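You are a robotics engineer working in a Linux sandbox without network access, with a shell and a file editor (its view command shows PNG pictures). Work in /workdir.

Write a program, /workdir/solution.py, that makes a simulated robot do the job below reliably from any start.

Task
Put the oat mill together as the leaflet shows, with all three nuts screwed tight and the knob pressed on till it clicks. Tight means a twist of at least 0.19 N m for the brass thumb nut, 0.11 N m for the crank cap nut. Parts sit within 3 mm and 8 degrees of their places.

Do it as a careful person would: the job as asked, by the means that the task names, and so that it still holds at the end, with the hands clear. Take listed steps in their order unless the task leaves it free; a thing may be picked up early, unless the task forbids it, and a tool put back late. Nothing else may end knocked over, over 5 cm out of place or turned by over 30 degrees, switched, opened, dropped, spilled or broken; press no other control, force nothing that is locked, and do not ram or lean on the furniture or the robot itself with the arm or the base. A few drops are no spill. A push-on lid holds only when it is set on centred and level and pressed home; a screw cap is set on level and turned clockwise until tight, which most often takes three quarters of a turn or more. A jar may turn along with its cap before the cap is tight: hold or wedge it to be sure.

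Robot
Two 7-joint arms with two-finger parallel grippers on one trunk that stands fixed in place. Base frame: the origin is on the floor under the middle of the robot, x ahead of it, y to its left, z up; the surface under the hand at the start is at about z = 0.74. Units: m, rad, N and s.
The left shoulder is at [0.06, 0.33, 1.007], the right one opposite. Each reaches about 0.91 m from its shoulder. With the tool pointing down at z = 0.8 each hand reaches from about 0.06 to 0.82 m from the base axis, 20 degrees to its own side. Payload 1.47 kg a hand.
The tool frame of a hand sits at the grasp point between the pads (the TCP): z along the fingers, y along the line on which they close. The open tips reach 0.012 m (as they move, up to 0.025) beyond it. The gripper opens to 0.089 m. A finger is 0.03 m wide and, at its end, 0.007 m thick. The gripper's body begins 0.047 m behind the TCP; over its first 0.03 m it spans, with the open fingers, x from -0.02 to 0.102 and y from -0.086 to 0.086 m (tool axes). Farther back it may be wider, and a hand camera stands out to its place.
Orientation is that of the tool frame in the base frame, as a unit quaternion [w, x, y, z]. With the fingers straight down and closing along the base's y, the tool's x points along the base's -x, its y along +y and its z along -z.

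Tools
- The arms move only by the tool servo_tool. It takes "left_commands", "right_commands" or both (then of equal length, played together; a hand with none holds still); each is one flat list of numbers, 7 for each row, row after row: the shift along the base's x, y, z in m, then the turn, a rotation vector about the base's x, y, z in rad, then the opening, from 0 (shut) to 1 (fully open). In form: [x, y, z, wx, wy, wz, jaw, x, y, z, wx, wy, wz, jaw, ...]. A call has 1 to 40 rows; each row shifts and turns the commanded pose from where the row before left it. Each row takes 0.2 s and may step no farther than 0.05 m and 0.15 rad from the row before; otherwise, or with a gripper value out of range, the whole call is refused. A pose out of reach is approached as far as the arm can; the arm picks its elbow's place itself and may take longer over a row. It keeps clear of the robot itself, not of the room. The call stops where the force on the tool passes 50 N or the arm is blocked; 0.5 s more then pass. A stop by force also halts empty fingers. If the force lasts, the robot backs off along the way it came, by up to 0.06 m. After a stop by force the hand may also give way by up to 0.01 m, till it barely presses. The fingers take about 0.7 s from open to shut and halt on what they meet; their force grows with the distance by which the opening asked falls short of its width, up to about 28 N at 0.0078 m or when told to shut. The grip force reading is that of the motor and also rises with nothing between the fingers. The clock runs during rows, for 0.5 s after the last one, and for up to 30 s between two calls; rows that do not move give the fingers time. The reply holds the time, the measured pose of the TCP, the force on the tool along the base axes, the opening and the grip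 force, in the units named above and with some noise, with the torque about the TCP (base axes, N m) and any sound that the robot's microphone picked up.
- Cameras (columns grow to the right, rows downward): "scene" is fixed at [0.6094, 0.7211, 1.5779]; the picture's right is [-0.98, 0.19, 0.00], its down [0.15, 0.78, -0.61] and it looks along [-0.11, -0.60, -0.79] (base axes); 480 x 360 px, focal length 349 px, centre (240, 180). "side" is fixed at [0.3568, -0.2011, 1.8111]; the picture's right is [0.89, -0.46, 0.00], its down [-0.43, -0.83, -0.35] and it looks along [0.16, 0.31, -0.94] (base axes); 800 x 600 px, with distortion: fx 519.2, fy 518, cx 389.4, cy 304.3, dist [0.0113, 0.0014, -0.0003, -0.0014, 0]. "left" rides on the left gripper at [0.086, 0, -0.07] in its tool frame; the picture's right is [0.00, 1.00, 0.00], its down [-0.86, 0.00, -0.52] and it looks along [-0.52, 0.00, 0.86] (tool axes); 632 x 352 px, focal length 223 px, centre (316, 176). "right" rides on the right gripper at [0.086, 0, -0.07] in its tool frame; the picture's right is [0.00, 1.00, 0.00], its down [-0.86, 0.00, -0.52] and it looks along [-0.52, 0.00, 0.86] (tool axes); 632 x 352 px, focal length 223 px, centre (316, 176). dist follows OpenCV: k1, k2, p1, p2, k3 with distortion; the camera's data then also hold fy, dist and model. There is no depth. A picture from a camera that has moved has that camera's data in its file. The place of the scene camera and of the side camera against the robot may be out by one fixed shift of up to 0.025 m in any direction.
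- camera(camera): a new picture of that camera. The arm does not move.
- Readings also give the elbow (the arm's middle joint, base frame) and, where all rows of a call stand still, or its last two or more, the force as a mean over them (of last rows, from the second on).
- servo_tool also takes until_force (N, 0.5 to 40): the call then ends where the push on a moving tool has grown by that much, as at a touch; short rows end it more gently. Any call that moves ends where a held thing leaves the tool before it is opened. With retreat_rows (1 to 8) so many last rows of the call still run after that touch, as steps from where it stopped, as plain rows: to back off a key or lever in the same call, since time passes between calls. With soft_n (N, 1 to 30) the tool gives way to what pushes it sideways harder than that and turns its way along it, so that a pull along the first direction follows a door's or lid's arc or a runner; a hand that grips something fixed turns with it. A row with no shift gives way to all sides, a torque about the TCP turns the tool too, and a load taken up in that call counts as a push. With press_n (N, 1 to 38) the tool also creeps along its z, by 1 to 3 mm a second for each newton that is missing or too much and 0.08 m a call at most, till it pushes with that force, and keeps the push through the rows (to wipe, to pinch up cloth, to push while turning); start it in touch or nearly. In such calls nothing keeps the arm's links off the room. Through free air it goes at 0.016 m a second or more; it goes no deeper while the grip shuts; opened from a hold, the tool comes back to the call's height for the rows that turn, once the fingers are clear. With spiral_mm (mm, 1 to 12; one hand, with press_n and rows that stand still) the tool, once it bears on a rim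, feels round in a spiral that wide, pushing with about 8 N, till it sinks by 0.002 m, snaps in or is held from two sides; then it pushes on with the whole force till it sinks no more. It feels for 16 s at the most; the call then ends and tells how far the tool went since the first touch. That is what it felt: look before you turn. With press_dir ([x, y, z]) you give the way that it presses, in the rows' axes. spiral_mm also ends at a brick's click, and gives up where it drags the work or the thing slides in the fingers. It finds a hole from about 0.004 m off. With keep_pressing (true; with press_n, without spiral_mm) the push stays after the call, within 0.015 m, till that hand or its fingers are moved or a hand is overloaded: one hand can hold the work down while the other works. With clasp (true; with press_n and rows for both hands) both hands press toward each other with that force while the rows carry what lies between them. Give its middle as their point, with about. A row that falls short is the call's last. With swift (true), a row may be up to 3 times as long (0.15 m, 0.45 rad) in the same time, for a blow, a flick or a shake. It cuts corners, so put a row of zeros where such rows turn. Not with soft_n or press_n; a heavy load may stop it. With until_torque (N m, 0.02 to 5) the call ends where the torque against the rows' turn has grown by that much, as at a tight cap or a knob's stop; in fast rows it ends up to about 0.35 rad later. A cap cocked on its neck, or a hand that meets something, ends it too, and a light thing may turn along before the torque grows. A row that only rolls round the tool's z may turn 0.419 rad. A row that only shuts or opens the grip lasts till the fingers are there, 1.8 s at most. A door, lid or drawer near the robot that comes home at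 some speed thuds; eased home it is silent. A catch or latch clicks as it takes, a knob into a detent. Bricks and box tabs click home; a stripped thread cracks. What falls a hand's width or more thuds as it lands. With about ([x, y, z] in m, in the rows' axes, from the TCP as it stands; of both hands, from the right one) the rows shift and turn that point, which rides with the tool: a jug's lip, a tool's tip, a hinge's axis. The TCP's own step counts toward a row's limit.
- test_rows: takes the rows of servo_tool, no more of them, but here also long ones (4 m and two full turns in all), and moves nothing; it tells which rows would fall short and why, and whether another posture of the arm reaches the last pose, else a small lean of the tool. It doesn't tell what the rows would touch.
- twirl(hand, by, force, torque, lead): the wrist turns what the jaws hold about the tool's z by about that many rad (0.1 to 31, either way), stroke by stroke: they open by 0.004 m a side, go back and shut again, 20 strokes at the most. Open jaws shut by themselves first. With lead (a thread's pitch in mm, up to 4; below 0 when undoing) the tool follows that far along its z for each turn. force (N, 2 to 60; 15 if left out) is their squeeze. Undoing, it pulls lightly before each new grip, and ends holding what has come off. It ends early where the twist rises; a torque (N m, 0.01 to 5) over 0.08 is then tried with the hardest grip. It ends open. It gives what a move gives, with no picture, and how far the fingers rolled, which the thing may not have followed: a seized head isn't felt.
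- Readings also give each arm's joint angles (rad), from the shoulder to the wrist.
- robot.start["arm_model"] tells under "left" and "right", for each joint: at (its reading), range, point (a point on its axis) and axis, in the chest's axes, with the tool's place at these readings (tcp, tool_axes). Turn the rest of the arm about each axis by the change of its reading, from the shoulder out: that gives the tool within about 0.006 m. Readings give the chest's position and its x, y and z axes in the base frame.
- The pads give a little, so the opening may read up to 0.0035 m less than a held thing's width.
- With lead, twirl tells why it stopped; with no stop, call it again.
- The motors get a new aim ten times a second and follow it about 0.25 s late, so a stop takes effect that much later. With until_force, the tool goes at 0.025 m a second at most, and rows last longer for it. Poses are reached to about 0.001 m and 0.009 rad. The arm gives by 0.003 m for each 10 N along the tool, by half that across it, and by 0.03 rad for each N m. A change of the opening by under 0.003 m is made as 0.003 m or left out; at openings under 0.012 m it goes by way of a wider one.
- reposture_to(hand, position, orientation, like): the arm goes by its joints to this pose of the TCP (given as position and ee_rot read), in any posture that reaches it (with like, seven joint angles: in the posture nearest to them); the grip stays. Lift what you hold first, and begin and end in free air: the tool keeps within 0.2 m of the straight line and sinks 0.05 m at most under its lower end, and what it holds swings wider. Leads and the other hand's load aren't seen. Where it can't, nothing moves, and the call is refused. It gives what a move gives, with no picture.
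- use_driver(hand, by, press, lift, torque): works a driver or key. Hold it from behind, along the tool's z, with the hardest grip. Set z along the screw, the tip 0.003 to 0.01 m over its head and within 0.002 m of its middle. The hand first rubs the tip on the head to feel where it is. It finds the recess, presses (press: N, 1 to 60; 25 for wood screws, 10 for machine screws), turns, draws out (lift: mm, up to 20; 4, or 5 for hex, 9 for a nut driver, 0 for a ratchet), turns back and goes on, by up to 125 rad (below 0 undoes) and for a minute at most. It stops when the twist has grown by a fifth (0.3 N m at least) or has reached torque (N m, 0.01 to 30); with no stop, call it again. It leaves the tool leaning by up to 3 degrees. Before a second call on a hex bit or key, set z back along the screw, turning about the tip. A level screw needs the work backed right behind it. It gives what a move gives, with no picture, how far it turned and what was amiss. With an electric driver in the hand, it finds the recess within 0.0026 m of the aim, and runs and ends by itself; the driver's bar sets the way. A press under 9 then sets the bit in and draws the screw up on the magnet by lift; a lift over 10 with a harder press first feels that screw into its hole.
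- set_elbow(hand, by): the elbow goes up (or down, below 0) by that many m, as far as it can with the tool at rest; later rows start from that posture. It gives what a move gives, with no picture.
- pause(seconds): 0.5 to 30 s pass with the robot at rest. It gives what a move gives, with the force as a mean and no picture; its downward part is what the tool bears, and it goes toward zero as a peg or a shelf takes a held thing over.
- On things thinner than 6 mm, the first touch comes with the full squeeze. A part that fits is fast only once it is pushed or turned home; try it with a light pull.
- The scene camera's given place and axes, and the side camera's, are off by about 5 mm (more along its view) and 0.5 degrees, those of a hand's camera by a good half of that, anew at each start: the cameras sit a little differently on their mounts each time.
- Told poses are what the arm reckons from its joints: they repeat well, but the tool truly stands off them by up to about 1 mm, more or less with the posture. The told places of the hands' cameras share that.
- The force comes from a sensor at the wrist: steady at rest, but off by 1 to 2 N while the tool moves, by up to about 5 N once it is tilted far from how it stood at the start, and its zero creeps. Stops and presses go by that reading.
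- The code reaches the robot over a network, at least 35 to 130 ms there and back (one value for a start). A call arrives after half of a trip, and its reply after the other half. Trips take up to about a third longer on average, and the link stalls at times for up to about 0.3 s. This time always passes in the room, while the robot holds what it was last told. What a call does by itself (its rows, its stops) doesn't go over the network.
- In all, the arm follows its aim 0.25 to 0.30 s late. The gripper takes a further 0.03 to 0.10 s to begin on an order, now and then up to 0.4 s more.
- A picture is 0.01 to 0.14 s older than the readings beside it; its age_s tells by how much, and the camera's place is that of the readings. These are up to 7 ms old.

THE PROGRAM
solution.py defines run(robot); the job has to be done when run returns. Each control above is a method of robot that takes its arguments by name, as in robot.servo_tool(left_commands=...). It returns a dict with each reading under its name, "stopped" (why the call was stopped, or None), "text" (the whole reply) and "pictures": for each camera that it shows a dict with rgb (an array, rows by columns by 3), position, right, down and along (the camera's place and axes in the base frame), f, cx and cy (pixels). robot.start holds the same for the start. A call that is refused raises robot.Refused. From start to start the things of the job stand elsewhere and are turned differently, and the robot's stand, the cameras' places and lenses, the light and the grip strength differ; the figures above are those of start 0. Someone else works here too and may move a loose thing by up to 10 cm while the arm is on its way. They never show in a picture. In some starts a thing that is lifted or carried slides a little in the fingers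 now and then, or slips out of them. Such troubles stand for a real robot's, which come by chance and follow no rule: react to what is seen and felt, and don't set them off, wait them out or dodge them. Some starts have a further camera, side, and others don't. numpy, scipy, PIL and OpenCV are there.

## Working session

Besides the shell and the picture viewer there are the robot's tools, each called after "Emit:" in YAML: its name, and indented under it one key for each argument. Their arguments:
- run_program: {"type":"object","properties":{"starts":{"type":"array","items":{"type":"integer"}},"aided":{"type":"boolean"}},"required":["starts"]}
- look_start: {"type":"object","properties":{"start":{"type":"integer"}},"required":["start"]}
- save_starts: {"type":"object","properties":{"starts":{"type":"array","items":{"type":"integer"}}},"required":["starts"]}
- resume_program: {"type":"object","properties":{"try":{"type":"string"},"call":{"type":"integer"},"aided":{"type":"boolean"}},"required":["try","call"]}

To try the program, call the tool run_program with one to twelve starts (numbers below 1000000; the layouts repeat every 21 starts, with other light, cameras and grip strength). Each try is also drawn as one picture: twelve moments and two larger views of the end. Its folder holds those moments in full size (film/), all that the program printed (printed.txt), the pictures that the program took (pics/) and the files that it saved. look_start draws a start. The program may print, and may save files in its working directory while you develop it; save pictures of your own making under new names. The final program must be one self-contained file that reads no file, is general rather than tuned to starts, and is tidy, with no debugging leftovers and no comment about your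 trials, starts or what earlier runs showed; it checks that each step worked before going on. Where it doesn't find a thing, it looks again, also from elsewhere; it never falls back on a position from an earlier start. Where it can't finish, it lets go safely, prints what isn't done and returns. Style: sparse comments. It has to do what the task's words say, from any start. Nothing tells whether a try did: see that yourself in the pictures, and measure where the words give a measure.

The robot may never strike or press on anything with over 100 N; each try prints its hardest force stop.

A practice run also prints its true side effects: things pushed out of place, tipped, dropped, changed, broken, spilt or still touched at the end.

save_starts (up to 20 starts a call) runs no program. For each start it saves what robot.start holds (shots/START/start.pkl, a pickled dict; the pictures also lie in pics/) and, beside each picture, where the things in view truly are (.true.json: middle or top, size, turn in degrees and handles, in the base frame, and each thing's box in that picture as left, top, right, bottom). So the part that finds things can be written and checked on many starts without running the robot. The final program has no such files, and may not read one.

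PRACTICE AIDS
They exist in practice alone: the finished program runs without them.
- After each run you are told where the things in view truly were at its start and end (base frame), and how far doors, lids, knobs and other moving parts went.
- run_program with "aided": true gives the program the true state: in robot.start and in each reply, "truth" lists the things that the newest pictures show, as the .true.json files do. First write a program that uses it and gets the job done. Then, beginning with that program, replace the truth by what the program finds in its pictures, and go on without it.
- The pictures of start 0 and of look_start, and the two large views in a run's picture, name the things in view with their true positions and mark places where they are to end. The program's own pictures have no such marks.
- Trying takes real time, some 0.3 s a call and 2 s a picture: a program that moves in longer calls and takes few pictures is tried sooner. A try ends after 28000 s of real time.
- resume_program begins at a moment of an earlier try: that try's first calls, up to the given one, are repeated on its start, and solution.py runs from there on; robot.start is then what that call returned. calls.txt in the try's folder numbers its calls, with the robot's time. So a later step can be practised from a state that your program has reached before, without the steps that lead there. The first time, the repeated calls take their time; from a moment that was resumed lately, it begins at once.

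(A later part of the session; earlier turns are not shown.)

```bash
cd /workdir; sed -n '164,331p' runs/040_start153/log.txt | cut -c1-175
```

```text
STEP 0 flour cup call 179
PLAN flour cup [307.2 206.0 749.2 yaw 180.0 lean 0.0@5] cost 1.0 left pitch 0 w 54+16  cpu 216
  #180 378s l servo 3 [0. 0. 0.]  -> [706.3 373.9 860. ] F [-0.1  0.  -0.2] w70.0  
  #181 379s l servo 2 [ 0.   0.  26.4]  -> [706.9 373.6 886.7] F [-0.2 -0.2  0.1] w70.0  
  #182 384s l repos  -> [306.6 206.3 861.2] F [-0.2 -0.2 -0.2] w70.0  
  #183 385s l servo 2 [  0.   0. -25.]  -> [306.9 206.7 836.5] F [-0.1 -0.4 -0.2] w70.0  
  here flour cup pick [56] 1.32 0.5 
  here hopper pick [56] 1.55 1.1 
  fit2 pick flour cup v[56] [307.3 206.5 749.2 yaw 180.0 lean 0.0@-105] moved [0.1 0.5 0. ] [ 0. -0.  0.] ag 0.61
  #185 386s l servo 1 [  0.1   0.5 -20. ]  -> [307.2 206.8 816.6] F [ 0.2 -0.4 -0.1] w70.0  
  #186 389s l servo 12 [  0.   0. -40.] {'until_force': 6} -> [307.5 206.7 776.7] F [-0.2 -0.3 -0.3] w70.0 M [ 0.05 -0.03  0.02]  
  fit3 pick flour cup v[56, 57] [307.3 206.4 749.3 yaw 180.0 lean 0.1@-102] moved [ 0.  -0.   0.1] [ 0. -0. -0.] ag 0.51
  #188 391s l servo 3 [0. 0. 0.]  -> [307.5 206.7 776.7] F [-0.3 -0.3 -0.2] w54.0  
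  fit4 fit_load flour cup v[58] [0.5 -0.1 27.4 yaw 90.0 lean 179.9@-11] moved [ 0.2 -0.2 -0. ] [-0.  -0.2 -0. ] ag 0.52
  #190 393s l servo 7 [ 0.  0. 30.]  -> [307.  207.1 807.3] F [-0.2 -0.2 -0.8] w54.0  
  load [0.5 -0.2 27.4 yaw 89.9 lean 179.9@-11] v59 ag 0.63/0.76
  #192 395s l servo 6 [  0.   0. 150.]  -> [307.5 206.6 957.2] F [ 0.  -0.4 -0.8] w54.0  
  #193 396s l servo 1 [0. 0. 8.]  -> [307.  206.9 965. ] F [-0.2 -0.2 -0.9] w54.0  
  #194 400s l repos  -> [440.2  65.6 964.3] F [-0.3 -0.3 -0.8] w54.0  
  #195 402s l servo 5 [   0.    0. -100.]  -> [439.8  65.6 864.5] F [-0.1 -0.1 -0.9] w54.0  
  #197 404s l servo 5 [ 86.5 -50.1 -15. ]  -> [526.2  16.2 849. ] F [-0.2 -0.3 -1. ] w54.0  
  load [0.5 -0.2 27.3 yaw 90.0 lean 179.9@-2] v61 ag 0.58/0.76
  fit5 fit base v[60, 61] [482.8 40.8 748.2 yaw -90.1 lean 0.0@126] moved [-0.6 -0.3 -1.1] [-0. -0. -0.] ag 0.55
  #199 405s l servo 2 [ 0.  0. 37.]  -> [526.6  17.1 886.4] F [-0.2  0.1 -1.1] w54.0  
  #200 406s l servo 1 [ 0.  0. 25.]  -> [526.2  16.9 911.4] F [ 0.   0.2 -0.8] w54.0  
  #201 407s l servo 1 [ 0.  0. 25.]  -> [526.9  16.2 936.2] F [ 0.1  0.  -0.8] w54.0  
  #202 409s l servo 8 [ -43.9   24.7 -125. ]  -> [482.5  40.8 811.6] F [ 0.  -0.2 -0.9] w54.0  
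  #203 410s l servo 3 [0. 0. 0.]  -> [482.5  40.6 811.7] F [ 0.  -0.3 -0.9] w54.0  
  sunk flour cup 35.1 for 35 off [0. 0.]
  load [0.5 -0.2 27.3 yaw 90.0 lean 179.9@3] v62 ag 0.61/0.76
  fit6 locate base v[60, 61, 62] [482.5 40.9 749.2 yaw -90.2 lean 0.0@72] moved [-0.3  0.1 -0. ] [-0.   0.  -0.1] ag 0.56
  #205 412s l servo 2 [-0.3  0.1  0.1]  -> [482.5  40.7 811.8] F [-0.1 -0.2 -0.9] w54.0  
  #206 414s l servo 11 [  0.    0.  -12.2] {'until_force': 4.8} -> [482.5  40.5 799.5] F [-0.1 -0.3 -0.8] w54.0 M [ 0.05 -0.03  0.02]  
  sunk flour cup 22.9 for 23.0 off [0.2 0.2]
  sunk flour cup 22.9 for 28.0 off [0. 0.]
  #207 416s l servo 9 [ 0.   0.  -8.9] {'until_force': 4.8} -> [482.5  40.5 796.1] F [ 0.  -0.3  0. ] w54.0 M [0.07 0.05 0.02] {'stopped': "stopped in row 6 (left hand): touch
  sunk flour cup 19.5 for 14.0 off [0. 0.]
  #208 418s l servo 3 [0. 0. 0.]  -> [482.4  40.5 796.1] F [ 0.1 -0.3 -0.2] w63.2  
  #209 419s l servo 5 [-0.  0. 30.]  -> [482.1  40.3 826.2] F [-0.2 -0.4 -0.2] w63.2  
  here flour cup confirm [63] 0.99 0.9 
STEP 1 flour sieve call 210
PLAN flour sieve [363.1 403.3 749.1 yaw 76.9 lean 21.4@90] cost 3.2 left pitch 0 w 54+16  cpu 220
  #211 423s l servo 3 [0. 0. 0.]  -> [482.2  40.4 826.3] F [-0.1 -0.4 -0.2] w88.8  
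  #212 425s l servo 4 [  0.   0. 100.]  -> [481.9  41.  926.3] F [ 0.1 -0.3 -0.4] w88.8  
  #213 428s l repos  -> [316.2 453.7 826.3] F [-0.4 -0.5 -0.2] w88.8  
  #215 430s l servo 5 [ 92.6 -35.2  13.9]  -> [409.2 418.1 840.2] F [-0.1 -0.4 -0.3] w88.8  
  #217 432s l servo 3 [0. 0. 0.]  -> [409.5 418.  840.3] F [-0.  -0.4 -0.2] w70.0  
  #218 433s l servo 3 [-46.3  17.6  -7. ]  -> [362.9 436.  833.8] F [-0.1 -0.4 -0.3] w70.0  
  here spacer post pick [65] 1.00 0.7 
  here flour sieve pick [64, 65, 66] 1.44 0.5 
  fit7 pick flour sieve v[64, 65, 66] [362.8 402.8 748.8 yaw 76.9 lean 21.4@91] moved [-0.3 -0.4 -0.4] [-0.  -0.3  0.1] ag 0.66
  #220 434s l servo 1 [ -0.7  -7.7 -19. ]  -> [362.  429.  814.3] F [-0.3 -0.5 -0.3] w70.0  
  #221 437s l servo 11 [  0.3 -14.6 -37.2] {'until_force': 6} -> [362.  413.1 777.3] F [-0.2 -0.4 -0.3] w70.0 M [ 0.04 -0.02  0.02]  
  fit8 pick flour sieve v[64, 65, 66, 67] [362.7 402.8 748.7 yaw 76.9 lean 21.5@91] moved [-0.1 -0.1 -0. ] [-0.1  0.1 -0. ] ag 0.66
  #223 439s l servo 3 [0. 0. 0.]  -> [362.1 413.2 777.5] F [-0.1 -0.3 -0.2] w52.8  
  fit9 fit_load flour sieve v[68] [0.5 -0.1 30.4 yaw -10.1 lean 180.0@179] moved [-0.5 -0.1 -0.2] [ 0. -0. -0.] ag 0.55
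  #225 441s l servo 7 [ 0.  0. 30.]  -> [362.  413.8 807.9] F [-0.3 -0.5 -0.5] w52.8  
  load [0.4 -0.1 30.4 yaw -10.1 lean 180.0@168] v69 ag 0.75/0.77
  #227 443s l servo 7 [  0.   0. 175.]  -> [361.6 413.1 982.4] F [-0.3 -0.8 -0.4] w52.8  
  #228 444s l servo 1 [0.  0.  4.6]  -> [361.8 413.5 987. ] F [-0.3 -0.3 -0.6] w52.8  
  #229 448s l repos  -> [499.4  -6.4 987. ] F [-0.2 -0.3 -0.3] w52.8  
  #230 449s l servo 2 [  0.   0. -25.]  -> [498.8  -5.8 961.4] F [-0.3 -0.4 -0.4] w52.8  
  #232 451s l servo 5 [-33.7  94.1   0. ]  -> [466.2  88.  961.7] F [-0.4 -0.4 -0.5] w52.8  
  load [0.5 -0.1 30.4 yaw -10.1 lean 180.0@156] v71 ag 0.50/0.77
  fit10 fit base v[70, 71] [484.1 41.1 748.9 yaw -90.0 lean 0.0@139] moved [ 1.6  0.2 -0.3] [ 0.  -0.   0.2] ag 0.50
  #234 453s l servo 2 [ 0.  0. 37.]  -> [465.9  88.1 997.8] F [-0.2 -0.5 -0.9] w52.8  
  #235 455s l servo 8 [  18.5  -46.9 -150. ]  -> [483.6  41.2 848. ] F [-0.4 -0.3 -0.4] w52.8  
  #236 456s l servo 3 [0. 0. 0.]  -> [483.8  41.3 848.4] F [-0.3 -0.3 -0.5] w52.8  
  sunk flour sieve 68.7 for 69 off [0. 0.]
  load [0.5 -0.1 30.4 yaw -10.1 lean 180.0@62] v72 ag 0.55/0.77
  fit11 locate flour cup v[70, 71, 72] [485.1 42.6 769.2 yaw -29.9 lean 0.0@-117] moved [1.  1.5 0. ] [ 0. -0. -0.] ag 0.53
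  fit12 locate flour cup v[70, 71, 72] [485.1 42.6 769.2 yaw -29.9 lean 0.0@-175] moved [1.  1.5 0. ] [ 0. -0. -0.] ag 0.53
  #238 458s l servo 2 [ 1.   1.5 -0.3]  -> [485.4  43.2 848.3] F [-0.1 -0.4 -0.5] w52.8  
  #239 461s l servo 13 [  0.    0.  -14.6] {'until_force': 4.8} -> [485.5  42.6 834. ] F [-0.5 -0.8 -0.5] w52.8 M [ 0.07 -0.04  0.01]  
  sunk flour sieve 54.3 for 54.0 off [-0.  -0.2]
  sunk flour sieve 54.3 for 59.0 off [0. 0.]
  #240 462s l servo 9 [ 0.   0.  -9.3] {'until_force': 4.8} -> [485.7  42.7 831.6] F [-0.2 -0.5 -0.6] w52.4 M [ 0.05 -0.01  0.02] {'stopped': "stopped in row 4 (left hand): to
  sunk flour sieve 51.9 for 45.0 off [0.2 0.1]
  #241 464s l servo 3 [0. 0. 0.]  -> [485.7  42.6 831.6] F [-0.  -0.4 -0.4] w63.6  
  #242 465s l servo 5 [ 0.  -0.1 30. ]  -> [485.3  42.4 861.3] F [-0.1 -0.3 -0.6] w63.6  
  here flour sieve confirm [73] 1.49 1.1 
STEP 2 spacer post call 243
PLAN spacer post [514.1 228.2 749.2 yaw -150.0 lean 0.0@163] cost 1.4 right pitch 30 w 18+16  cpu 228
  #244 473s r servo 3 [0. 0. 0.]  -> [ 360.  -290.1 1087.1] F [-0.2 -0.2  0. ] w34.0  
  #245 475s l servo 4 [  0.   0. 100.]  -> [485.2  43.1 961.9] F [ 0.  -0.2 -0.3] w63.6  
  #246 478s l repos  -> [ 359.8  370.4 1086.7] F [-0.3 -0.4 -0.5] w63.6  
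  #247 481s r repos  -> [529.4 188.  932.5] F [-0.3  0.1  0.3] w34.0  
  #248 484s r servo 4 [  0.   0. -75.]  -> [528.3 187.7 857.2] F [-0.1  0.4  0.3] w34.0  
  here spacer post pick [74] 1.18 1.7 
  here spacer post pick [74] 1.12 1.1 
  here spacer post pick [74] 1.08 1.8 
  here hopper pick [74] 1.87 1.2 
  fit13 pick spacer post v[74] [514.5 227.1 749.2 yaw -150.0 lean 0.0@161] moved [ 0.3 -1.1 -0. ] [-0. -0.  0.] ag 0.76
  #250 485s r servo 1 [ -3.1   8.3 -17.3]  -> [525.8 196.4 840.8] F [-0.4  0.3  0. ] w34.0  
  #251 488s r servo 12 [ -6.8  18.8 -34.6] {'until_force': 6} -> [518.9 215.3 806. ] F [-0.2  0.3  0.4] w34.0 M [-0.04 -0.06 -0.04]  
  fit14 pick spacer post v[74, 75] [514.4 226.9 749.2 yaw -150.0 lean 0.0@137] moved [-0.1 -0.2  0. ] [-0. -0. -0.] ag 0.70
  #253 490s r servo 3 [0. 0. 0.]  -> [519.1 215.1 806.2] F [-0.1  0.3  0.5] w17.6  
  fit15 fit_load spacer post v[76] [-17.6 0.0 55.6 yaw -98.6 lean 150.1@0] moved [-0.3  0.  -0.2] [-0. -0.  0.] ag 0.57
  #255 492s r servo 7 [ 0.  0. 30.]  -> [518.7 215.1 835.6] F [ 0.1  0.3 -0.2] w17.6  
  load [-17.6 0.0 55.6 yaw -98.6 lean 150.1@0] v77 ag 0.69/0.70
  #257 494s r servo 7 [  0.   0. 175.]  -> [ 519.   215.  1010.9] F [-0.4  0.2 -0.1] w17.6  
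  #258 495s r servo 1 [0.  0.  8.9]  -> [ 518.8  215.3 1020.1] F [0.1 0.8 0. ] w17.6  
  #259 497s r repos  -> [ 447.3   70.8 1019.6] F [-0.1  0.5  0.1] w17.6  
  #260 498s r servo 2 [  0.   0. -25.]  -> [447.7  70.9 994.3] F [-0.1  0.3  0.3] w17.6  
  #262 500s r servo 5 [86.4 50.4  0. ]  -> [533.7 121.7 994.1] F [-0.9  0.7  0. ] w17.6  
  load [-17.6 0.0 55.6 yaw -98.8 lean 150.1@-0] v79 ag 0.62/0.70
  fit16 fit base v[78, 79] [483.9 39.8 748.1 yaw -90.2 lean 0.0@-179] moved [-0.2 -1.2 -1.1] [ 0.  -0.  -0.2] ag 0.64
  #264 501s r servo 1 [ 0.  0. 17.]  -> [ 533.9  121.2 1011.6] F [0.  0.4 0.2] w17.6  
  #265 502s r servo 4 [-43.2 -26.4 -25. ]  -> [490.1  95.2 986.3] F [-0.6  0.3 -0.1] w17.6  
  #266 504s r servo 3 [0. 0. 0.]  -> [490.4  95.  986.5] F [-0.4  0.5 -0.2] w17.6  
  sunk spacer post 180.2 for 180 off [0. 0.]
  load [-17.6 -0.0 55.6 yaw -99.1 lean 150.1@-0] v80 ag 0.63/0.70
  fit17 locate thread at -66 v[78, 79, 80] [483.6 40.0 749.3 yaw -90.2 lean 0.0@151] moved [-0.3  0.2  0. ] [-0. -0.  0.] ag 0.00
  #268 505s r servo 2 [-0.5  0.2  0.2]  -> [489.9  95.1 986.8] F [-0.4  0.5  0. ] w17.6  
  #269 509s r servo 20 [  0.    0.  -27.1] {'until_force': 4.8} -> [489.9  95.1 962. ] F [-1.4 -1.   4.6] w17.6 M [-0.01 -0.1  -0.06] {'stopped': "stopped in row 19 (right han
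  load [-17.6 -0.0 55.6 yaw -99.3 lean 150.1@-0] v81 ag 0.63/0.70
  PROBING z156.0 [-0.1 -0.2  0.5] push [] next [0.3 0.5 0. ]
  #271 511s r servo 2 [0.3 0.6 2. ] {'until_force': 10} -> [490.2  95.5 964.8] F [-1.3 -1.9 -0.1] w17.6 M [-0.14 -0.06 -0.03]  
  #272 512s r servo 1 [-0.1 -0.4  0. ]  -> [490.2  95.3 964.8] F [-0.9 -1.   0.1] w17.6  
  #273 514s r servo 7 [ 0.  0. -5.] {'until_force': 8} -> [490.   95.3 959.3] F [-0.1  0.1  0.8] w17.6 M [-0.09 -0.01  0.02]  
  sunk spacer post 153.1 for 153.5 off [0.  0.1]
  #274 520s r servo 29 [   0.     0.  -125.1] {'until_force': 6.5} -> [490.2  94.6 834. ] F [-2.1 -2.8  1.1] w17.6 M [ 0.01 -0.05 -0.01]  
  sunk spacer post 27.8 for 28.0 off [ 0.1 -0.8]
  #275 521s r servo 1 [-0.2 -0.4  0. ]  -> [490.1  94.7 833.6] F [-0.5 -0.5  0.3] w17.6  
  #276 523s r servo 12 [  0.    0.  -13.3] {'until_force': 8} -> [490.3  94.3 826.3] F [-0.6 -0.4  1.2] w17.6 M [-0.05 -0.03 -0.02] {'stopped': "stopped in row 10 (right hand)
  sunk spacer post 20.0 for 14.0 off [ 0.3 -0.3]
  #277 525s r servo 3 [0. 0. 0.]  -> [490.3  94.3 826.3] F [-0.2  0.1  0.5] w27.6  
  #278 526s r servo 5 [ 0.  0. 30.]  -> [489.6  94.3 856.5] F [-0.6  0.8  0.2] w27.6  
STEP 3 spacer post call 279
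PLAN spacer post [397.5 311.2 749.2 yaw -180.0 lean 0.0@6] cost 1.4 left pitch 30 w 18+16  cpu 235
  #280 533s l servo 3 [0. 0. 0.]  -> [ 360.   370.2 1086.9] F [-0.3 -0.6 -0.4] w33.6  
  #281 534s r servo 4 [  0.   0. 100.]  -> [490.5  94.5 956. ] F [-0.2  0.1  0.2] w27.6  
  #282 537s r repos  -> [ 359.7 -290.  1087.2] F [-0.6  0.1 -0.1] w27.6  
  #283 540s l repos  -> [419.1 348.3 857.4] F [-0.4 -0.6 -0.5] w33.6  
  here spacer post pick [83] 1.17 0.6 
  here spacer post pick [83] 1.11 0.4 
  here hopper pick [83] 1.42 0.8 
  fit18 pick spacer post v[83] [398.0 311.5 749.2 yaw -180.0 lean 0.0@-7] moved [ 0.4  0.3 -0. ] [0. 0. 0.] ag 0.76
  #285 542s l servo 1 [ -4.6  -8.4 -17.3]  -> [413.6 339.4 839.7] F [-0.2 -0.8 -0.3] w33.6  
  #286 544s l servo 12 [-10.  -17.3 -34.6] {'until_force': 6} -> [404.5 322.1 805.7] F [-0.3 -0.6 -0.1] w33.6 M [ 0.08 -0.03  0.01]  
  fit19 pick spacer post v[83, 84] [398.2 311.4 749.2 yaw 180.0 lean 0.0@-104] moved [ 0.2 -0.2 -0. ] [ 0. -0. -0.] ag 0.76
  #288 546s l servo 3 [0. 0. 0.]  -> [404.6 322.2 805.8] F [-0.2 -0.6 -0.2] w17.2  
  fit20 fit_load spacer post v[85] [-17.1 -0.1 55.6 yaw 63.2 lean 149.9@-0] moved [ 0.4 -0.1  0.3] [ 0.1 -0.  -0.1] ag 0.56
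  #290 548s l servo 7 [ 0.  0. 30.]  -> [404.3 322.  836.1] F [-0.4 -0.8 -0.7] w17.2  
  load [-17.1 -0.1 55.6 yaw 63.2 lean 149.9@-0] v86 ag 0.72/0.72
  #292 551s l servo 7 [  0.   0. 175.]  -> [ 404.   321.9 1011.5] F [-0.1 -0.5 -0.5] w17.2  
  #293 552s l servo 1 [0.  0.  8.6]  -> [ 403.9  322.  1019.7] F [-0.3 -0.7 -0.5] w17.2  
  #294 555s l repos  -> [ 494.2  -58.1 1018.9] F [-0.5 -0.7 -0.7] w17.2  
  #295 556s l servo 2 [  7.5  -6.7 -25. ]  -> [501.8 -64.3 993.7] F [-0.4 -0.6 -0.4] w17.2  
  #297 558s l servo 5 [-17.8  90.1  -0. ]  -> [483.7  25.6 993.6] F [-0.2 -0.8 -0.4] w17.2  
  load [-17.2 -0.1 55.6 yaw 63.2 lean 149.8@-0] v88 ag 0.52/0.72
  fit21 fit base v[87, 88] [484.0 41.6 748.2 yaw -89.9 lean 0.0@162] moved [ 0.1  1.8 -1.1] [-0.  -0.   0.3] ag 0.59
  #299 559s l servo 1 [ 0.  0. 17.]  -> [ 484.1   25.8 1010.4] F [-0.4 -0.7 -0.7] w17.2  
  #300 560s l servo 4 [ 13.1 -46.5 -25. ]  -> [496.3 -21.1 985.5] F [-0.2 -0.7 -0.8] w17.2  
  #301 562s l servo 3 [0. 0. 0.]  -> [496.5 -21.1 985.7] F [-0.2 -0.8 -0.5] w17.2  
  sunk spacer post 179.8 for 180 off [0. 0.]
  load [-17.2 -0.1 55.6 yaw 63.4 lean 149.8@-0] v89 ag 0.62/0.72
  fit22 locate thread at 66 v[87, 88, 89] [483.5 41.3 749.3 yaw -90.0 lean 0.0@-159] moved [-0.6 -0.3  0.1] [ 0. -0. -0.] ag 0.00
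  #303 563s l servo 2 [-1.  -0.2 -0.2]  -> [495.8 -21.7 985.6] F [-0.5 -0.8 -0.6] w17.2  
  #304 568s l servo 20 [  0.    0.  -26.2] {'until_force': 4.8} -> [495.9 -21.7 960.2] F [-0.2 -0.8 -0.5] w17.2 M [ 0.11  0.   -0.06]  
  sunk spacer post 154.3 for 153.5 off [-0.1 -0.4]
  #305 574s l servo 29 [   0.     0.  -126.3] {'until_force': 6.5} -> [495.7 -21.6 832.7] F [-0.4 -0.7 -0.5] w17.2 M [ 0.08 -0.04 -0.03]  
  sunk spacer post 26.8 for 28.0 off [-0.2  0.1]
  #306 576s l servo 11 [  0.    0.  -12.8] {'until_force': 4.8} -> [496.1 -21.9 826.3] F [-0.4 -0.5 -0.1] w17.2 M [ 0.07 -0.01 -0.02] {'stopped': "stopped in row 7 (left hand)
  sunk spacer post 20.4 for 14.0 off [ 0.4 -0.3]
  #307 578s l servo 3 [0. 0. 0.]  -> [496.1 -21.8 826.3] F [-0.4 -0.6 -0.4] w27.2  
  #308 579s l servo 5 [ 0. -0. 30.]  -> [495.6 -21.5 856.5] F [-0.3 -0.5 -0.5] w27.2  
STEP 4 burr deck call 309
```

Emit:
resume_program:
  try: "040_start153"
  call: 324
  aided: true

```text
start 153: the program ran to its end; ended at 604 s after 1 calls; force stops 0; side effects: mill deck is still touched; picture: runs/044_start153/film.png
truly, at the start (base frame, m): flour cup middle [0.306, 0.205, 0.767], turned 119.0 degrees; flour sieve middle [0.362, 0.405, 0.757], turned -31.0 degrees; spacer post middle [0.513, 0.228, 0.777], turned -57.0 degrees; spacer post middle [0.397, 0.31, 0.777], turned 180.0 degrees; spacer post middle [0.532, 0.3, 0.777], turned -90.0 degrees; spacer post middle [0.625, 0.133, 0.752], turned 69.0 degrees; burr deck middle [0.375, 0.04, 0.759], turned -90.0 degrees; mill axle middle [0.532, -0.125, 0.806], turned -90.0 degrees; cone burr middle [0.347, -0.27, 0.763], turned -61.0 degrees; ring burr middle [0.74, 0.354, 0.751], turned -178.0 degrees; mill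 hopper middle [0.449, 0.178, 0.77], turned -5.0 degrees; mill bridge middle [0.269, 0.018, 0.753], turned -80.0 degrees; mill crank middle [0.294, -0.17, 0.761], turned -65.0 degrees; brass thumb nut middle [0.557, -0.334, 0.753], turned 1.0 degrees; brass thumb nut middle [0.359, -0.123, 0.757], turned 63.0 degrees; crank cap nut middle [0.442, -0.265, 0.758], turned -90.0 degrees
truly, at the end (base frame, m): flour cup middle [0.483, 0.041, 0.787], turned -90.0 degrees; flour sieve middle [0.484, 0.042, 0.809], turned 97.0 degrees; spacer post middle [0.483, 0.106, 0.797], turned -47.0 degrees; spacer post middle [0.482, -0.026, 0.797], turned 133.0 degrees; spacer post middle [0.532, 0.3, 0.777], turned -90.0 degrees; spacer post middle [0.625, 0.133, 0.752], turned 69.0 degrees; burr deck middle [0.375, 0.04, 0.972], turned -90.0 degrees; mill axle middle [0.532, -0.125, 0.806], turned -90.0 degrees; cone burr middle [0.347, -0.27, 0.763], turned -61.0 degrees; ring burr middle [0.74, 0.354, 0.751], turned -178.0 degrees; mill hopper middle [0.449, 0.178, 0.77], turned -5.0 degrees; mill bridge middle [0.269, 0.018, 0.753], turned -80.0 degrees; mill crank middle [0.294, -0.17, 0.761], turned -65.0 degrees; brass thumb nut middle [0.557, -0.334, 0.753], turned 1.0 degrees; brass thumb nut middle [0.359, -0.123, 0.757], turned 63.0 degrees; crank cap nut middle [0.442, -0.265, 0.758], turned -90.0 degrees
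{'name': 'flour cup', 'centre': [0.483, 0.041, 0.787], 'size': [0.054, 0.054, 0.037], 'yaw': -90.0, 'tilt': 0, 'foot_top_z': [0.769, 0.806]}
{'name': 'flour sieve', 'centre': [0.484, 0.042, 0.809], 'size': [0.054, 0.054, 0.018], 'yaw': 97.0, 'tilt': 0, 'foot_top_z': [0.8, 0.818]}
```

```bash
cd /workdir; cat src/15_hand.py; cat src/70_plan.py
```

```text
# The hand, in its tool frame

FULL_OPENING = 0.0887
FINGERTIPS = (0, 1, 4, 5)


def fingertip(width):
    """How far the tips reach beyond the tool's origin; they swing on links as they shut."""
    return np.sqrt(0.055 ** 2 - (0.0355 - (FULL_OPENING - width) / 2) ** 2) - 0.030


def finger_outline(width):
    """Points and tangents along the edges that the fingertips show to the hand's camera."""
    sides = np.array([[[-10, 0, -2.1], [9, 0, -2.1]], [[-14.3, 0, -33], [-14.3, 0, -8]],
                      [[15, 3.5, -2.2], [15, 5.5, -2.2]], [[15, 7.45, -5], [15, 7.45, -16]]])
    sides = sides * MM + [0, width / 2, fingertip(width)]
    first, last = np.r_[sides, sides * [1, -1, 1]].transpose(1, 0, 2)
    return np.concatenate(np.linspace(first, last, 12, axis=1)), np.repeat(unit(last - first), 12, 0)


def hand_boxes(width):
    h, t = width / 2 / MM, fingertip(width) / MM
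    finger = np.array([[[-15.5, h, t - 10], [15.5, h + 7, t]],
                       [[-15.5, h, t - 40], [15.5, h + 12, t - 10]],
                       [[-14, h, t - 70], [14, h + 26, t - 40]],
                       [[-8, h, -90], [8, min(h + 53, 87), t - 52]]])
    body = [[[-22, -54, -60], [26, 54, -47]], [[-26, -54, -77], [28, 54, -60]], [[-32, -54, -100], [32, 54, -77]],
            [[-40, -54, -190], [40, 54, -100]], [[-60, -17, -130], [80, 17, -80]], [[70, -17, -104], [114, 17, -65]],
            [[-55, -55, -290], [55, 55, -190]]]
    return np.concatenate([finger, np.sort(finger * [1, -1, 1], axis=1), body]) * MM


def swept_boxes(shut, opened):
    a, b = hand_boxes(shut), hand_boxes(opened)
    return np.stack([np.minimum(a, b)[:, 0], np.maximum(a, b)[:, 1]], 1)


def box_corners(boxes):
    return np.array([corner for box in boxes for corner in itertools.product(*box.T)])


def box_gaps(Ts, boxes, points, enough):
    """For each pose of the boxes, their least distance from the points; that of the fingertips counts double."""
    gaps = np.full(len(Ts), float(enough))
    low, high = boxes[:, 0].min(0) - enough, boxes[:, 1].max(0) + enough
    for first in range(0, len(Ts), 72):
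        batch = Ts[first:first + 72]
        corners = apply_all(batch, box_corners(boxes))
        near = points[((points > corners.min((0, 1)) - enough) & (points < corners.max((0, 1)) + enough)).all(1)]
        back = np.float32(inv(batch))
        local = back[:, :3, :3] @ np.float32(near.T) + back[:, :3, 3:]
        owner, index = np.nonzero(((local > np.float32(low)[:, None]) & (local < np.float32(high)[:, None])).all(1))
        local = np.ascontiguousarray(local[owner, :, index].T)
        for k, (a, b) in enumerate(np.float32(boxes[..., None])):
            distance = (abs(local - (a + b) / 2) - (b - a) / 2).max(0) * (2 if k in FINGERTIPS else 1)
            close = distance < enough
            np.minimum.at(gaps, first + owner[close], np.float64(distance[close]))
    return gaps


# Choosing grasps

PITCHES = np.r_[-35:40:5, 40:100:10] * DEG
ROOMY, TIGHT = 7 * MM, 1.5 * MM
SPREADS = ((16 * MM, 0), (7 * MM, 0.5))
RELEASE = 9 * MM
LIFT = 30 * MM
FAIR = 7.5
OVERTURNED = 115 * DEG

Plan = collections.namedtuple("Plan", "cost arm grip grasp spread")
Way = collections.namedtuple("Way", "plan thing pose site")
Way.__doc__ = "How to take a loose thing at its pose, and the site where it has to be set down first, if any."
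NO_WAY = Way(Plan(np.inf, None, None, None, None), None, None, None)


def purchase(grip, grasp):
    """Length in millimetres over which the pads bear on the part."""
    tip = fingertip(grip.width)
    middle = apply(grasp, tip * EZ)[0]
    best = 0
    for x in middle + np.arange(-12, 13, 4) * MM if len(grip.offsets) > 1 else [0]:
        on_pad = apply(inv(grasp), x * EX + spread(grip.low, grip.high, 0.5)[:, None] * EZ * MM)
        inset = np.minimum(15 * MM - abs(on_pad[:, 0]), 19 * MM - abs(tip - 19 * MM - on_pad[:, 2]))
        best = max(best, 0.5 * (inset / (4 * MM)).clip(0, 1).sum())
    return best


@functools.lru_cache(30)
def grasps(grip):
    """Costs, and tool poses in the grip's frame, the best first."""
    found = []
    tip = fingertip(grip.width)
    heights = np.arange(max(grip.low - 5, grip.high - 34), grip.high + 6, 1.5 if grip.high - grip.low < 25 else 2.5)
    for pitch, x, aside, z in itertools.product(PITCHES, grip.offsets, (0, -4, 4, -8, 8), heights):
        if aside and len(grip.offsets) > 1:
            continue
        grasp = frame(np.array([x + aside, 0, z]) * MM, DOWN @ rot(pitch * EY)) @ frame(-tip * EZ)
        hold = purchase(grip, grasp)
        if hold > 2.2:
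            weakness = 6 / min(hold, 30) + 5 / (1 + min(purchase(grip, shifted(grasp, 6 * MM * EZ)), 24))
            found.append((weakness + abs(x) / 50 + abs(aside) / 25 + 0.3 * abs(pitch) + 0.2 * (pitch < 0), grasp))
    return tuple(map(np.array, zip(*sorted(found, key=by_rating))))


class Site:
    """Where a hand takes or leaves a part: prices the wanted tool poses, for each arm, by reach and by room."""

    def __init__(self, bench, pose, rise, without=None, keep_out=np.zeros((0, 3))):
        self.bench, self.pose, self.rise = bench, pose, rise
        points = np.r_[bench.obstacles(without), keep_out]
        self.points, self.tree = points[norm(points - pose[:3, 3]) < 0.4], cKDTree(points)

    def strains(self, arms, Ts, boxes, wanted=True):
        costs = np.full((len(arms), *Ts.shape[:-2]), np.inf)
        above = Ts[..., 2, 3] + (Ts[..., 2, :3] @ box_corners(boxes).T).min(-1) > self.bench.table
        for arm, own, asked in zip(arms, costs, np.broadcast_to(wanted & above, costs.shape)):
            if asked.any():
                own[asked] = np.maximum(arm.strain(Ts[asked]), arm.strain(shifted(Ts[asked], self.rise * EZ)))
        for T in self.bench.tried_grasps:
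            costs += 2 * np.exp(-(((Ts - T) * [1.2, 1.2, 1.2, 30]) ** 2).sum((-1, -2)))
        return costs

    def crowding(self, arms, Ts, boxes, wanted, least=TIGHT):
        gaps = np.zeros(Ts.shape[:-2])
        gaps[wanted.any(0)] = self.bench.gaps(Ts[wanted.any(0)], boxes, self.points, ROOMY)
        costs = np.where(wanted & (gaps > least), 4 * (1 - gaps / ROOMY) ** 3, np.inf)
        for arm, own, asked in zip(arms, costs, np.isfinite(costs)):
            if asked.any():
                own[asked] += np.where(arm.forearm_gaps(Ts[asked], self.tree) > least, 0, np.inf)
        return costs

    def choose(self, arms, Ts, boxes, least=TIGHT):
        """The arm and the index of the tool pose that suit best."""
        costs = self.strains(arms, Ts, boxes)
        costs += self.crowding(arms, Ts, boxes, np.isfinite(costs), least)
        if not np.isfinite(costs).any():
            raise Trouble("the hand cannot get there")
        a, k = np.unravel_index(costs.argmin(), costs.shape)
        return arms[a], k


def plan_grasp(arms, shape, grip, source, target, from_below=False):
    """The best grasp that suits both sites; its cost is infinite if there is none."""
    width, yaws = grip.width, grip.yaws
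    fits = abs(wrap(yaws[:, None] - yaws, (shape.period or DEG) if grip is shape.grip else 2 * np.pi)) < DEG
    sides = grip.frame @ spin(yaws) @ turned(np.eye(4), from_below * np.pi * EY, (grip.low + grip.high) / 2 * MM * EZ)
    weaknesses, poses = grasps(grip)
    boxes = swept_boxes(width, width + RELEASE)
    best = Plan(np.inf, None, grip, None, None)

    def at_best_turn(costs):
        return np.where(fits, costs[..., None, :], np.inf).min(-1)

    def promising(costs):
        return costs < best.cost - 0.1

    for batch in np.split(np.arange(len(poses)), np.arange(1, len(poses) ** 0.5, dtype=int) ** 2):
        spun = sides @ poses[batch, None]
        here, there = source.pose @ spun, target.pose @ spun
        costs = weaknesses[batch, None] + source.strains(arms, here, boxes, promising(weaknesses[batch, None] + slant(here)))
        leaving = target.strains(arms, there, boxes, promising(at_best_turn(costs) + slant(there)))
        leaving += target.crowding(arms, there, boxes, promising(at_best_turn(costs) + leaving))
        costs += at_best_turn(leaving)
        kept = promising(costs).any(0)
        costs[:, kept] += np.where(box_gaps(spun[kept], hand_boxes(width + 3 * MM), shape.skin, MM) > 0, 0, np.inf)
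        for opening, extra in SPREADS:
            total = costs + extra + source.crowding(arms, here, swept_boxes(width, width + opening), promising(costs + extra))
            if promising(total).any():
                a, g, k = np.unravel_index(total.argmin(), total.shape)
                best = Plan(total[a, g, k], arms[a], grip, spun[g, k], opening)
    return best


def rough_grips(thing):
    """Grips across the thing's middle as it lies; good enough to move it to a better place."""
    ways = heading(circle(5)[:36])
    points = thing.skin - thing.centre
    along, across = points @ ways.T, points @ np.cross(EZ, ways).T
    low, high = (pick(np.where(abs(across) < 0.016, along, np.nan), axis=0) for pick in (np.nanmin, np.nanmax))
    axis = thing.pose[:3, 0 if thing.shape.long else 2]
    lengthwise = round(bearing(axis) / DEG / 5)
    for askew in (0, 18, 2, -2, 15, -15, 5, -5):
        k, top = (lengthwise + askew) % 36, 0.8 * points[:, 2].max() / MM if abs(askew) < 9 else 3
        if high[k] - low[k] < 0.075:
            at = frame(thing.centre + (high + low)[k] / 2 * ways[k], spin(bearing(ways[k])))
            yield Grip((high - low)[k] / MM, -6, top, (0, 180), at=inv(thing.pose) @ at)


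def rests(shape, tilt=0, drop=0):
    """Ways to set the shape down: turned about the vertical, tilted by so many degrees and let go so many millimetres up."""
    yaws = circle(60) if tilt else np.arange(0, shape.period or 1, 60 * DEG) + np.pi / 2
    return spin(yaws) @ frame(drop * MM * EZ, rot((tilt or 15 * (shape is CRANK)) * DEG * EY))


def resting_sites(bench, thing, spot, ways):
    for rest in ways:
        T = frame(spot, rest) @ frame(-thing.shape.centre)
        site = Site(bench, shifted(T, (spot + rest[:3, 3] - apply(T, thing.shape.skin).min(0)) * EZ), LIFT, thing)
        if site.tree.query(apply(site.pose, thing.shape.skin), distance_upper_bound=0.01)[0].min() > 5 * MM:
            yield site


def shifts(thing, pose):
    """Ways to make a thing easier to take: a grip, whether from the underside, and how to set it down."""
    shape, as_it_lies = thing.shape, spin(circle(120 if 1 < lean(pose) < 2.5 else 360)[::-1]) @ frame(R=pose)
    if lean(pose) > OVERTURNED:
        yield shape.grip, True, rests(shape, 70) if shape.radius > 0.025 else rests(shape, 88, 10)
        yield shape.grip, True, as_it_lies
    else:
        yield PIN_GRIP if shape is CRANK and lean(pose) > 1 else shape.grip, False, rests(shape)
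    for grip in rough_grips(thing):
        on_edge = shape in SLATS and 1 < lean(pose) < OVERTURNED
        yield grip, False, shifted(as_it_lies @ frame(R=rot(0.45 * swing(EZ, pose[2, :3]))), 6 * MM * EZ) if on_edge else as_it_lies


def is_free(arms, thing, site):
    """Whether there is a fair grasp by which the thing can be lifted there."""
    return any(plan_grasp(arms, thing.shape, grip, site, site, from_below).cost < FAIR
               for grip, from_below, _ in shifts(thing, thing.pose))


def plan_shift(bench, arms, sources, target_without, best=NO_WAY):
    """The best way to move one of the things to a free place first, unless the given way is as good."""
    for thing, source in sources:
        shape = thing.shape
        for grip, from_below, ways in shifts(thing, source.pose):
            if best.plan.cost < FAIR or plan_grasp(arms, shape, grip, source, source, from_below).arm is None:
                continue
            for spot in bench.free_spots(shape, 3):
                for site in resting_sites(bench, thing, spot, (rest for rest in ways if best.plan.cost >= FAIR)):
                    plan = plan_grasp(arms, shape, grip, source, site, from_below)
                    if plan.arm and not 30 * DEG < lean(site.pose) < lean(source.pose) - 20 * DEG:
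                        onward = plan_grasp(arms, shape, shape.grip, site, target_without(thing)).cost
                        plan = plan._replace(cost=(FAIR + max(plan.cost, min(onward, 5 * FAIR))) / 2)
                    if plan.cost < best.plan.cost - 0.5:
                        best = Way(plan, thing, source.pose, site)
                if best.plan.cost < 1.5 * FAIR:
                    break
    return best


def plan_fetch(bench, arms, shape, target_without, bearable=FAIR):
    sources = [(thing, Site(bench, T, LIFT, thing)) for thing in bench.loose if thing.shape is shape
               for T in (thing.pose, reversed_pose(shape, thing.pose))[:1 + (shape in REVERSIBLE and lean(thing.pose) > 1)]]
    best = min((Way(plan_grasp(arms, shape, shape.grip, source, target_without(thing)), thing, source.pose, None)
                for thing, source in sources), key=lambda way: way.plan.cost)
    return best if best.plan.cost < bearable else plan_shift(bench, arms, sources, target_without, best)


def upright_axes(pose):
    """Axes in the tool frame: across the held part, along the closing line, and along the part."""
    z = pose[:3, 2]
    x = unit(np.cross(EY, z))
    return np.c_[x, np.cross(z, x), z]


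def squared(grip, pose):
    """The part's pose in the tool frame once the pads have centred and straightened it."""
    pose = pose @ grip.frame
    pads = apply(inv(pose), 0.017 * EZ)
    pivot = apply(pose, [pads[0] * (len(grip.offsets) > 1), 0, np.clip(pads[2], grip.low * MM, grip.high * MM)])
    closing = bearing(pose[1, :3])
    if grip.flat:
        closing -= min(wrap(closing - np.pi / 2 - grip.yaws), key=abs)
    return shifted(turned(pose, swing(pose[:3, :3] @ heading(closing), EY), pivot), -pivot[1] * EY) @ inv(grip.frame)
```

Emit:
resume_program:
  try: "040_start153"
  call: 349
  aided: true

```text
start 153: the program ran to its end; ended at 636 s after 1 calls; force stops 0; side effects: mill deck is still touched; picture: runs/045_start153/film.png
truly, at the start (base frame, m): flour cup middle [0.306, 0.205, 0.767], turned 119.0 degrees; flour sieve middle [0.362, 0.405, 0.757], turned -31.0 degrees; spacer post middle [0.513, 0.228, 0.777], turned -57.0 degrees; spacer post middle [0.397, 0.31, 0.777], turned 180.0 degrees; spacer post middle [0.532, 0.3, 0.777], turned -90.0 degrees; spacer post middle [0.625, 0.133, 0.752], turned 69.0 degrees; burr deck middle [0.375, 0.04, 0.759], turned -90.0 degrees; mill axle middle [0.532, -0.125, 0.806], turned -90.0 degrees; cone burr middle [0.347, -0.27, 0.763], turned -61.0 degrees; ring burr middle [0.74, 0.354, 0.751], turned -178.0 degrees; mill hopper middle [0.449, 0.178, 0.77], turned -5.0 degrees; mill bridge middle [0.269, 0.018, 0.753], turned -80.0 degrees; mill crank middle [0.294, -0.17, 0.761], turned -65.0 degrees; brass thumb nut middle [0.557, -0.334, 0.753], turned 1.0 degrees; brass thumb nut middle [0.359, -0.123, 0.757], turned 63.0 degrees; crank cap nut middle [0.442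, -0.265, 0.758], turned -90.0 degrees
truly, at the end (base frame, m): flour cup middle [0.484, 0.036, 0.791], turned -73.0 degrees; flour sieve middle [0.48, 0.043, 0.814], turned 89.0 degrees; spacer post middle [0.483, 0.106, 0.797], turned -47.0 degrees; spacer post middle [0.482, -0.026, 0.797], turned 133.0 degrees; spacer post middle [0.532, 0.3, 0.777], turned -90.0 degrees; spacer post middle [0.625, 0.133, 0.752], turned 69.0 degrees; burr deck middle [0.482, 0.04, 0.914], turned 90.0 degrees; mill axle middle [0.532, -0.125, 0.806], turned -90.0 degrees; cone burr middle [0.347, -0.27, 0.763], turned -61.0 degrees; ring burr middle [0.74, 0.354, 0.751], turned -178.0 degrees; mill hopper middle [0.449, 0.178, 0.77], turned -5.0 degrees; mill bridge middle [0.269, 0.018, 0.753], turned -80.0 degrees; mill crank middle [0.294, -0.17, 0.761], turned -65.0 degrees; brass thumb nut middle [0.557, -0.334, 0.753], turned 1.0 degrees; brass thumb nut middle [0.359, -0.123, 0.757], turned 63.0 degrees; crank cap nut middle [0.442, -0.265, 0.758], turned -90.0 degrees
{'name': 'flour cup', 'centre': [0.484, 0.036, 0.791], 'size': [0.054, 0.054, 0.037], 'yaw': -73.0, 'tilt': 7, 'foot_top_z': [0.768, 0.813]}
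{'name': 'flour sieve', 'centre': [0.48, 0.043, 0.814], 'size': [0.054, 0.054, 0.018], 'yaw': 89.0, 'tilt': 12, 'foot_top_z': [0.798, 0.831]}
```

Emit:
resume_program:
  try: "040_start153"
  call: 340
  aided: true

```text
start 153: the program ran to its end; ended at 626 s after 1 calls; force stops 0; side effects: mill deck is still touched; picture: runs/046_start153/film.png
truly, at the start (base frame, m): flour cup middle [0.306, 0.205, 0.767], turned 119.0 degrees; flour sieve middle [0.362, 0.405, 0.757], turned -31.0 degrees; spacer post middle [0.513, 0.228, 0.777], turned -57.0 degrees; spacer post middle [0.397, 0.31, 0.777], turned 180.0 degrees; spacer post middle [0.532, 0.3, 0.777], turned -90.0 degrees; spacer post middle [0.625, 0.133, 0.752], turned 69.0 degrees; burr deck middle [0.375, 0.04, 0.759], turned -90.0 degrees; mill axle middle [0.532, -0.125, 0.806], turned -90.0 degrees; cone burr middle [0.347, -0.27, 0.763], turned -61.0 degrees; ring burr middle [0.74, 0.354, 0.751], turned -178.0 degrees; mill hopper middle [0.449, 0.178, 0.77], turned -5.0 degrees; mill bridge middle [0.269, 0.018, 0.753], turned -80.0 degrees; mill crank middle [0.294, -0.17, 0.761], turned -65.0 degrees; brass thumb nut middle [0.557, -0.334, 0.753], turned 1.0 degrees; brass thumb nut middle [0.359, -0.123, 0.757], turned 63.0 degrees; crank cap nut middle [0.442, -0.265, 0.758], turned -90.0 degrees
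truly, at the end (base frame, m): flour cup middle [0.484, 0.036, 0.791], turned -73.0 degrees; flour sieve middle [0.48, 0.043, 0.814], turned 89.0 degrees; spacer post middle [0.483, 0.106, 0.797], turned -47.0 degrees; spacer post middle [0.482, -0.026, 0.797], turned 133.0 degrees; spacer post middle [0.532, 0.3, 0.777], turned -90.0 degrees; spacer post middle [0.625, 0.133, 0.752], turned 69.0 degrees; burr deck middle [0.481, 0.04, 0.915], turned 90.0 degrees; mill axle middle [0.532, -0.125, 0.806], turned -90.0 degrees; cone burr middle [0.347, -0.27, 0.763], turned -61.0 degrees; ring burr middle [0.74, 0.354, 0.751], turned -178.0 degrees; mill hopper middle [0.449, 0.178, 0.77], turned -5.0 degrees; mill bridge middle [0.269, 0.018, 0.753], turned -80.0 degrees; mill crank middle [0.294, -0.17, 0.761], turned -65.0 degrees; brass thumb nut middle [0.557, -0.334, 0.753], turned 1.0 degrees; brass thumb nut middle [0.359, -0.123, 0.757], turned 63.0 degrees; crank cap nut middle [0.442, -0.265, 0.758], turned -90.0 degrees
{'name': 'flour cup', 'centre': [0.484, 0.036, 0.791], 'size': [0.054, 0.054, 0.037], 'yaw': -73.0, 'tilt': 7, 'foot_top_z': [0.768, 0.813]}
{'name': 'flour sieve', 'centre': [0.48, 0.043, 0.814], 'size': [0.054, 0.054, 0.018], 'yaw': 89.0, 'tilt': 12, 'foot_top_z': [0.798, 0.831]}
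```

```bash
cd /workdir; cat src/41_arm.py
```

```text
SWIVEL = -0.25
PARKING = (0.3, 0.04, 0.08)
FOREARM_RADIUS = 0.08


def upright_tool(p, yaw):
    """Tool pointing down, with its camera standing out toward the bearing yaw."""
    return frame(p, spin(yaw + np.pi)[..., :3, :3] @ DOWN)


def slant(Ts):
    """Cost of a tool that does not point down."""
    return (np.pi - lean(Ts)) ** 2


class Arm:
    def __init__(self, robot, side):
        self.robot, self.side = robot, side
        self.sign = 1 if side == "left" else -1
        self.kinematics = Kinematics(robot.start["arm_model"][side], np.array(robot.start["chest position"]))
        self.shoulder = self.kinematics.shoulder
        self.parking = upright_tool(self.shoulder + PARKING, 0)
        self.camera = Camera()
        self.jaw = FULL_OPENING
        self.held = self.grip = self.tracing = self.lost = None
        self.steadying = False
        self.heard = ""
        self.read(robot.start)
        self.aim, self.tare = self.pose, self.force

    def read(self, reply):
        def value(name):
            return reply[f"{self.side}_{name}"]

        self.pose = frame(value("position"), Rotation.from_quat(np.roll(value("ee_rot"), -1)).as_matrix())
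        self.width, self.joints = value("width"), np.array(value("joint angles"))
        self.force = np.array(reply.get(f"{self.side}_mean force", value("contact_force")))
        self.rolled = reply.get("fingers rolled", 0)
        self.heard += str(reply.get("heard") or "")

    def call(self, control, **arguments):
        """Works one of the robot's controls and returns why it stopped short, if it did."""
        try:
            reply = getattr(self.robot, control)(**arguments)
        except self.robot.Refused as refusal:
            raise Refusal(f"the robot refused a move ({refusal})") from refusal
        self.read(reply)
        stopped = reply["stopped"] or ""
        if self.held and ("left the tool" in stopped or self.width < self.grip.width / 3):
            self.lost, self.held, self.aim = self.load, None, self.pose
            raise Trouble(f"the {self.lost.shape.name} slipped out of the fingers")
        return stopped

    @property
    def load(self):
        return Thing(self.held.shape, self.pose @ self.held.pose)

    @property
    def push(self):
        return self.force - self.tare

    @property
    def side_push(self):
        """The sideways push, less what the arm makes of it itself as it gives under a load."""
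        push = self.push * [1, 1, 0]
        return unit(push) * max(0, norm(push) - 0.5 * abs(self.push[2]))

    def boxes(self):
        boxes = hand_boxes(self.width)
        return np.r_[boxes, [[self.held.skin.min(0), self.held.skin.max(0)]]] if self.held else boxes

    def skin(self):
        grids = [np.stack(np.meshgrid(*np.linspace(low, high, 6).T), -1).reshape(-1, 3) for low, high in self.boxes()]
        return apply(self.pose, np.concatenate(grids))

    def posture(self, T):
        return self.kinematics.solve(T[None], SWIVEL)[0][0]

    def strain(self, Ts):
        """How awkward each tool pose is for the arm; infinite where it is out of reach."""
        q, spare = self.kinematics.solve(Ts, SWIVEL)
        low, high = self.kinematics.limits.T
        room = np.min(np.c_[q - low, high - q, q[:, 5], 2.25 - abs(q[:, 4])], axis=1)
        cost = (1 - spare / 0.02).clip(0) + (1 - room / 0.6).clip(0) + slant(Ts)
        to_other = apply_all(Ts, np.array([0 * EZ, -0.25 * EZ])) - (self.shoulder * [1, -1, 1] + PARKING)
        return np.where((spare > 2 * MM) & (room > 0.2) & (norm(to_other[..., :2]).min(1) > 0.2), cost, np.inf)

    def reaches(self, Ts):
        return np.isfinite(self.strain(Ts))

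    def forearm_gaps(self, Ts, obstacles):
        R, wrist = self.kinematics.links(self.kinematics.solve(Ts, SWIVEL)[0])
        heel = Ts[:, :3, 3] - self.kinematics.hand[2] * Ts[:, :3, 2]
        spine = [heel] + [wrist - back * R[3][:, :, 2] for back in np.arange(0, 0.3, 0.04)]
        return obstacles.query(spine, distance_upper_bound=0.12)[0].min(0) - FOREARM_RADIUS

    def drawn_in(self, T):
        """T, or the nearest pose within reach on the way from it to the shoulder."""
        inward = unit((self.shoulder - T[:3, 3]) * [1, 1, 0])
        Ts = shifted(T, np.arange(0, 0.3, 0.01)[:, None] * inward)
        return Ts[np.argmax(self.reaches(Ts))]

    def sweep(self, A, B):
        """The tool's poses while the joints go evenly from A to B."""
        a, b = self.joints if is_near(A, self.aim, MM) else self.posture(A), self.posture(B)
        return self.kinematics.tool(np.linspace(a, b, 3 + int(norm((A - B)[:3, 3]) / 0.02 + abs(a - b).max() / 0.12)))

    def follow(self, poses, **options):
        """Moves through the poses and returns why the arm stopped short, if it did."""
        poses = np.concatenate([self.aim[None], poses])
        steps = np.c_[np.diff(poses[:, :3, 3], axis=0), rotvec(poses[1:] @ inv(poses[:-1]))]
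        rows = np.c_[steps, np.full(len(steps), self.jaw / FULL_OPENING)]
        for first in range(0, len(rows), 40):
            stopped = self.call("servo_tool", **{f"{self.side}_commands": rows[first:first + 40].ravel().tolist()}, **options)
            if stopped:
                break
        self.aim = self.pose if stopped or "press_n" in options else poses[-1]
        return stopped

    def move(self, T, step=0.025, rest=1, **options):
        return self.follow([*line(self.aim, T, step), *[T] * rest], **options)

    def settle(self, T, twist=0.02, **options):
        """Goes to a pose close by in a small detour over it, since the arm ignores very short moves."""
        return self.follow([*line(self.aim, shifted(turned(T, twist * EZ, self.load.centre), 1.6 * MM * EZ), 6 * MM), T], **options)

    def rest(self, rows=3, **options):
        return self.follow([self.aim] * rows, **options)

    def open(self, width):
        self.jaw = min(width, FULL_OPENING)
        if abs(self.jaw - self.width) > 1.5 * MM:
            self.rest()

    def reposture(self, T, joints=None, splits=3):
        """Goes to T by the joints, in shorter legs where the way bends more than the robot allows."""
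        joints = self.posture(T) if joints is None else joints
        way = self.kinematics.tool(np.linspace(self.joints, joints, 9))
        at = way[:, :3, 3]
        bow, sag = norm(at - np.linspace(at[0], at[-1], 9)).max(), at[[0, -1], 2].min() - at[:, 2].min()
        if bow < 0.17 and sag < 0.04:
            with contextlib.suppress(Refusal):
                stopped = self.call("reposture_to", hand=self.side, position=T[:3, 3].tolist(), like=joints.tolist(),
                                    orientation=np.roll(Rotation.from_matrix(T[:3, :3]).as_quat(), 1).tolist())
                self.aim = self.pose if stopped else T
                return stopped
        if not splits:
            raise Refusal("the arm finds no way")
        return self.reposture(way[4], (self.joints + joints) / 2, splits - 1) or self.reposture(T, joints, splits - 1)

    def look(self):
        picture = self.robot.camera(camera=self.side)["pictures"][self.side]
        self.camera.mounts.append(inv(self.pose) @ told_pose(picture))
        return View(picture, self.camera, self.width, [self.load] if self.held else ())
```

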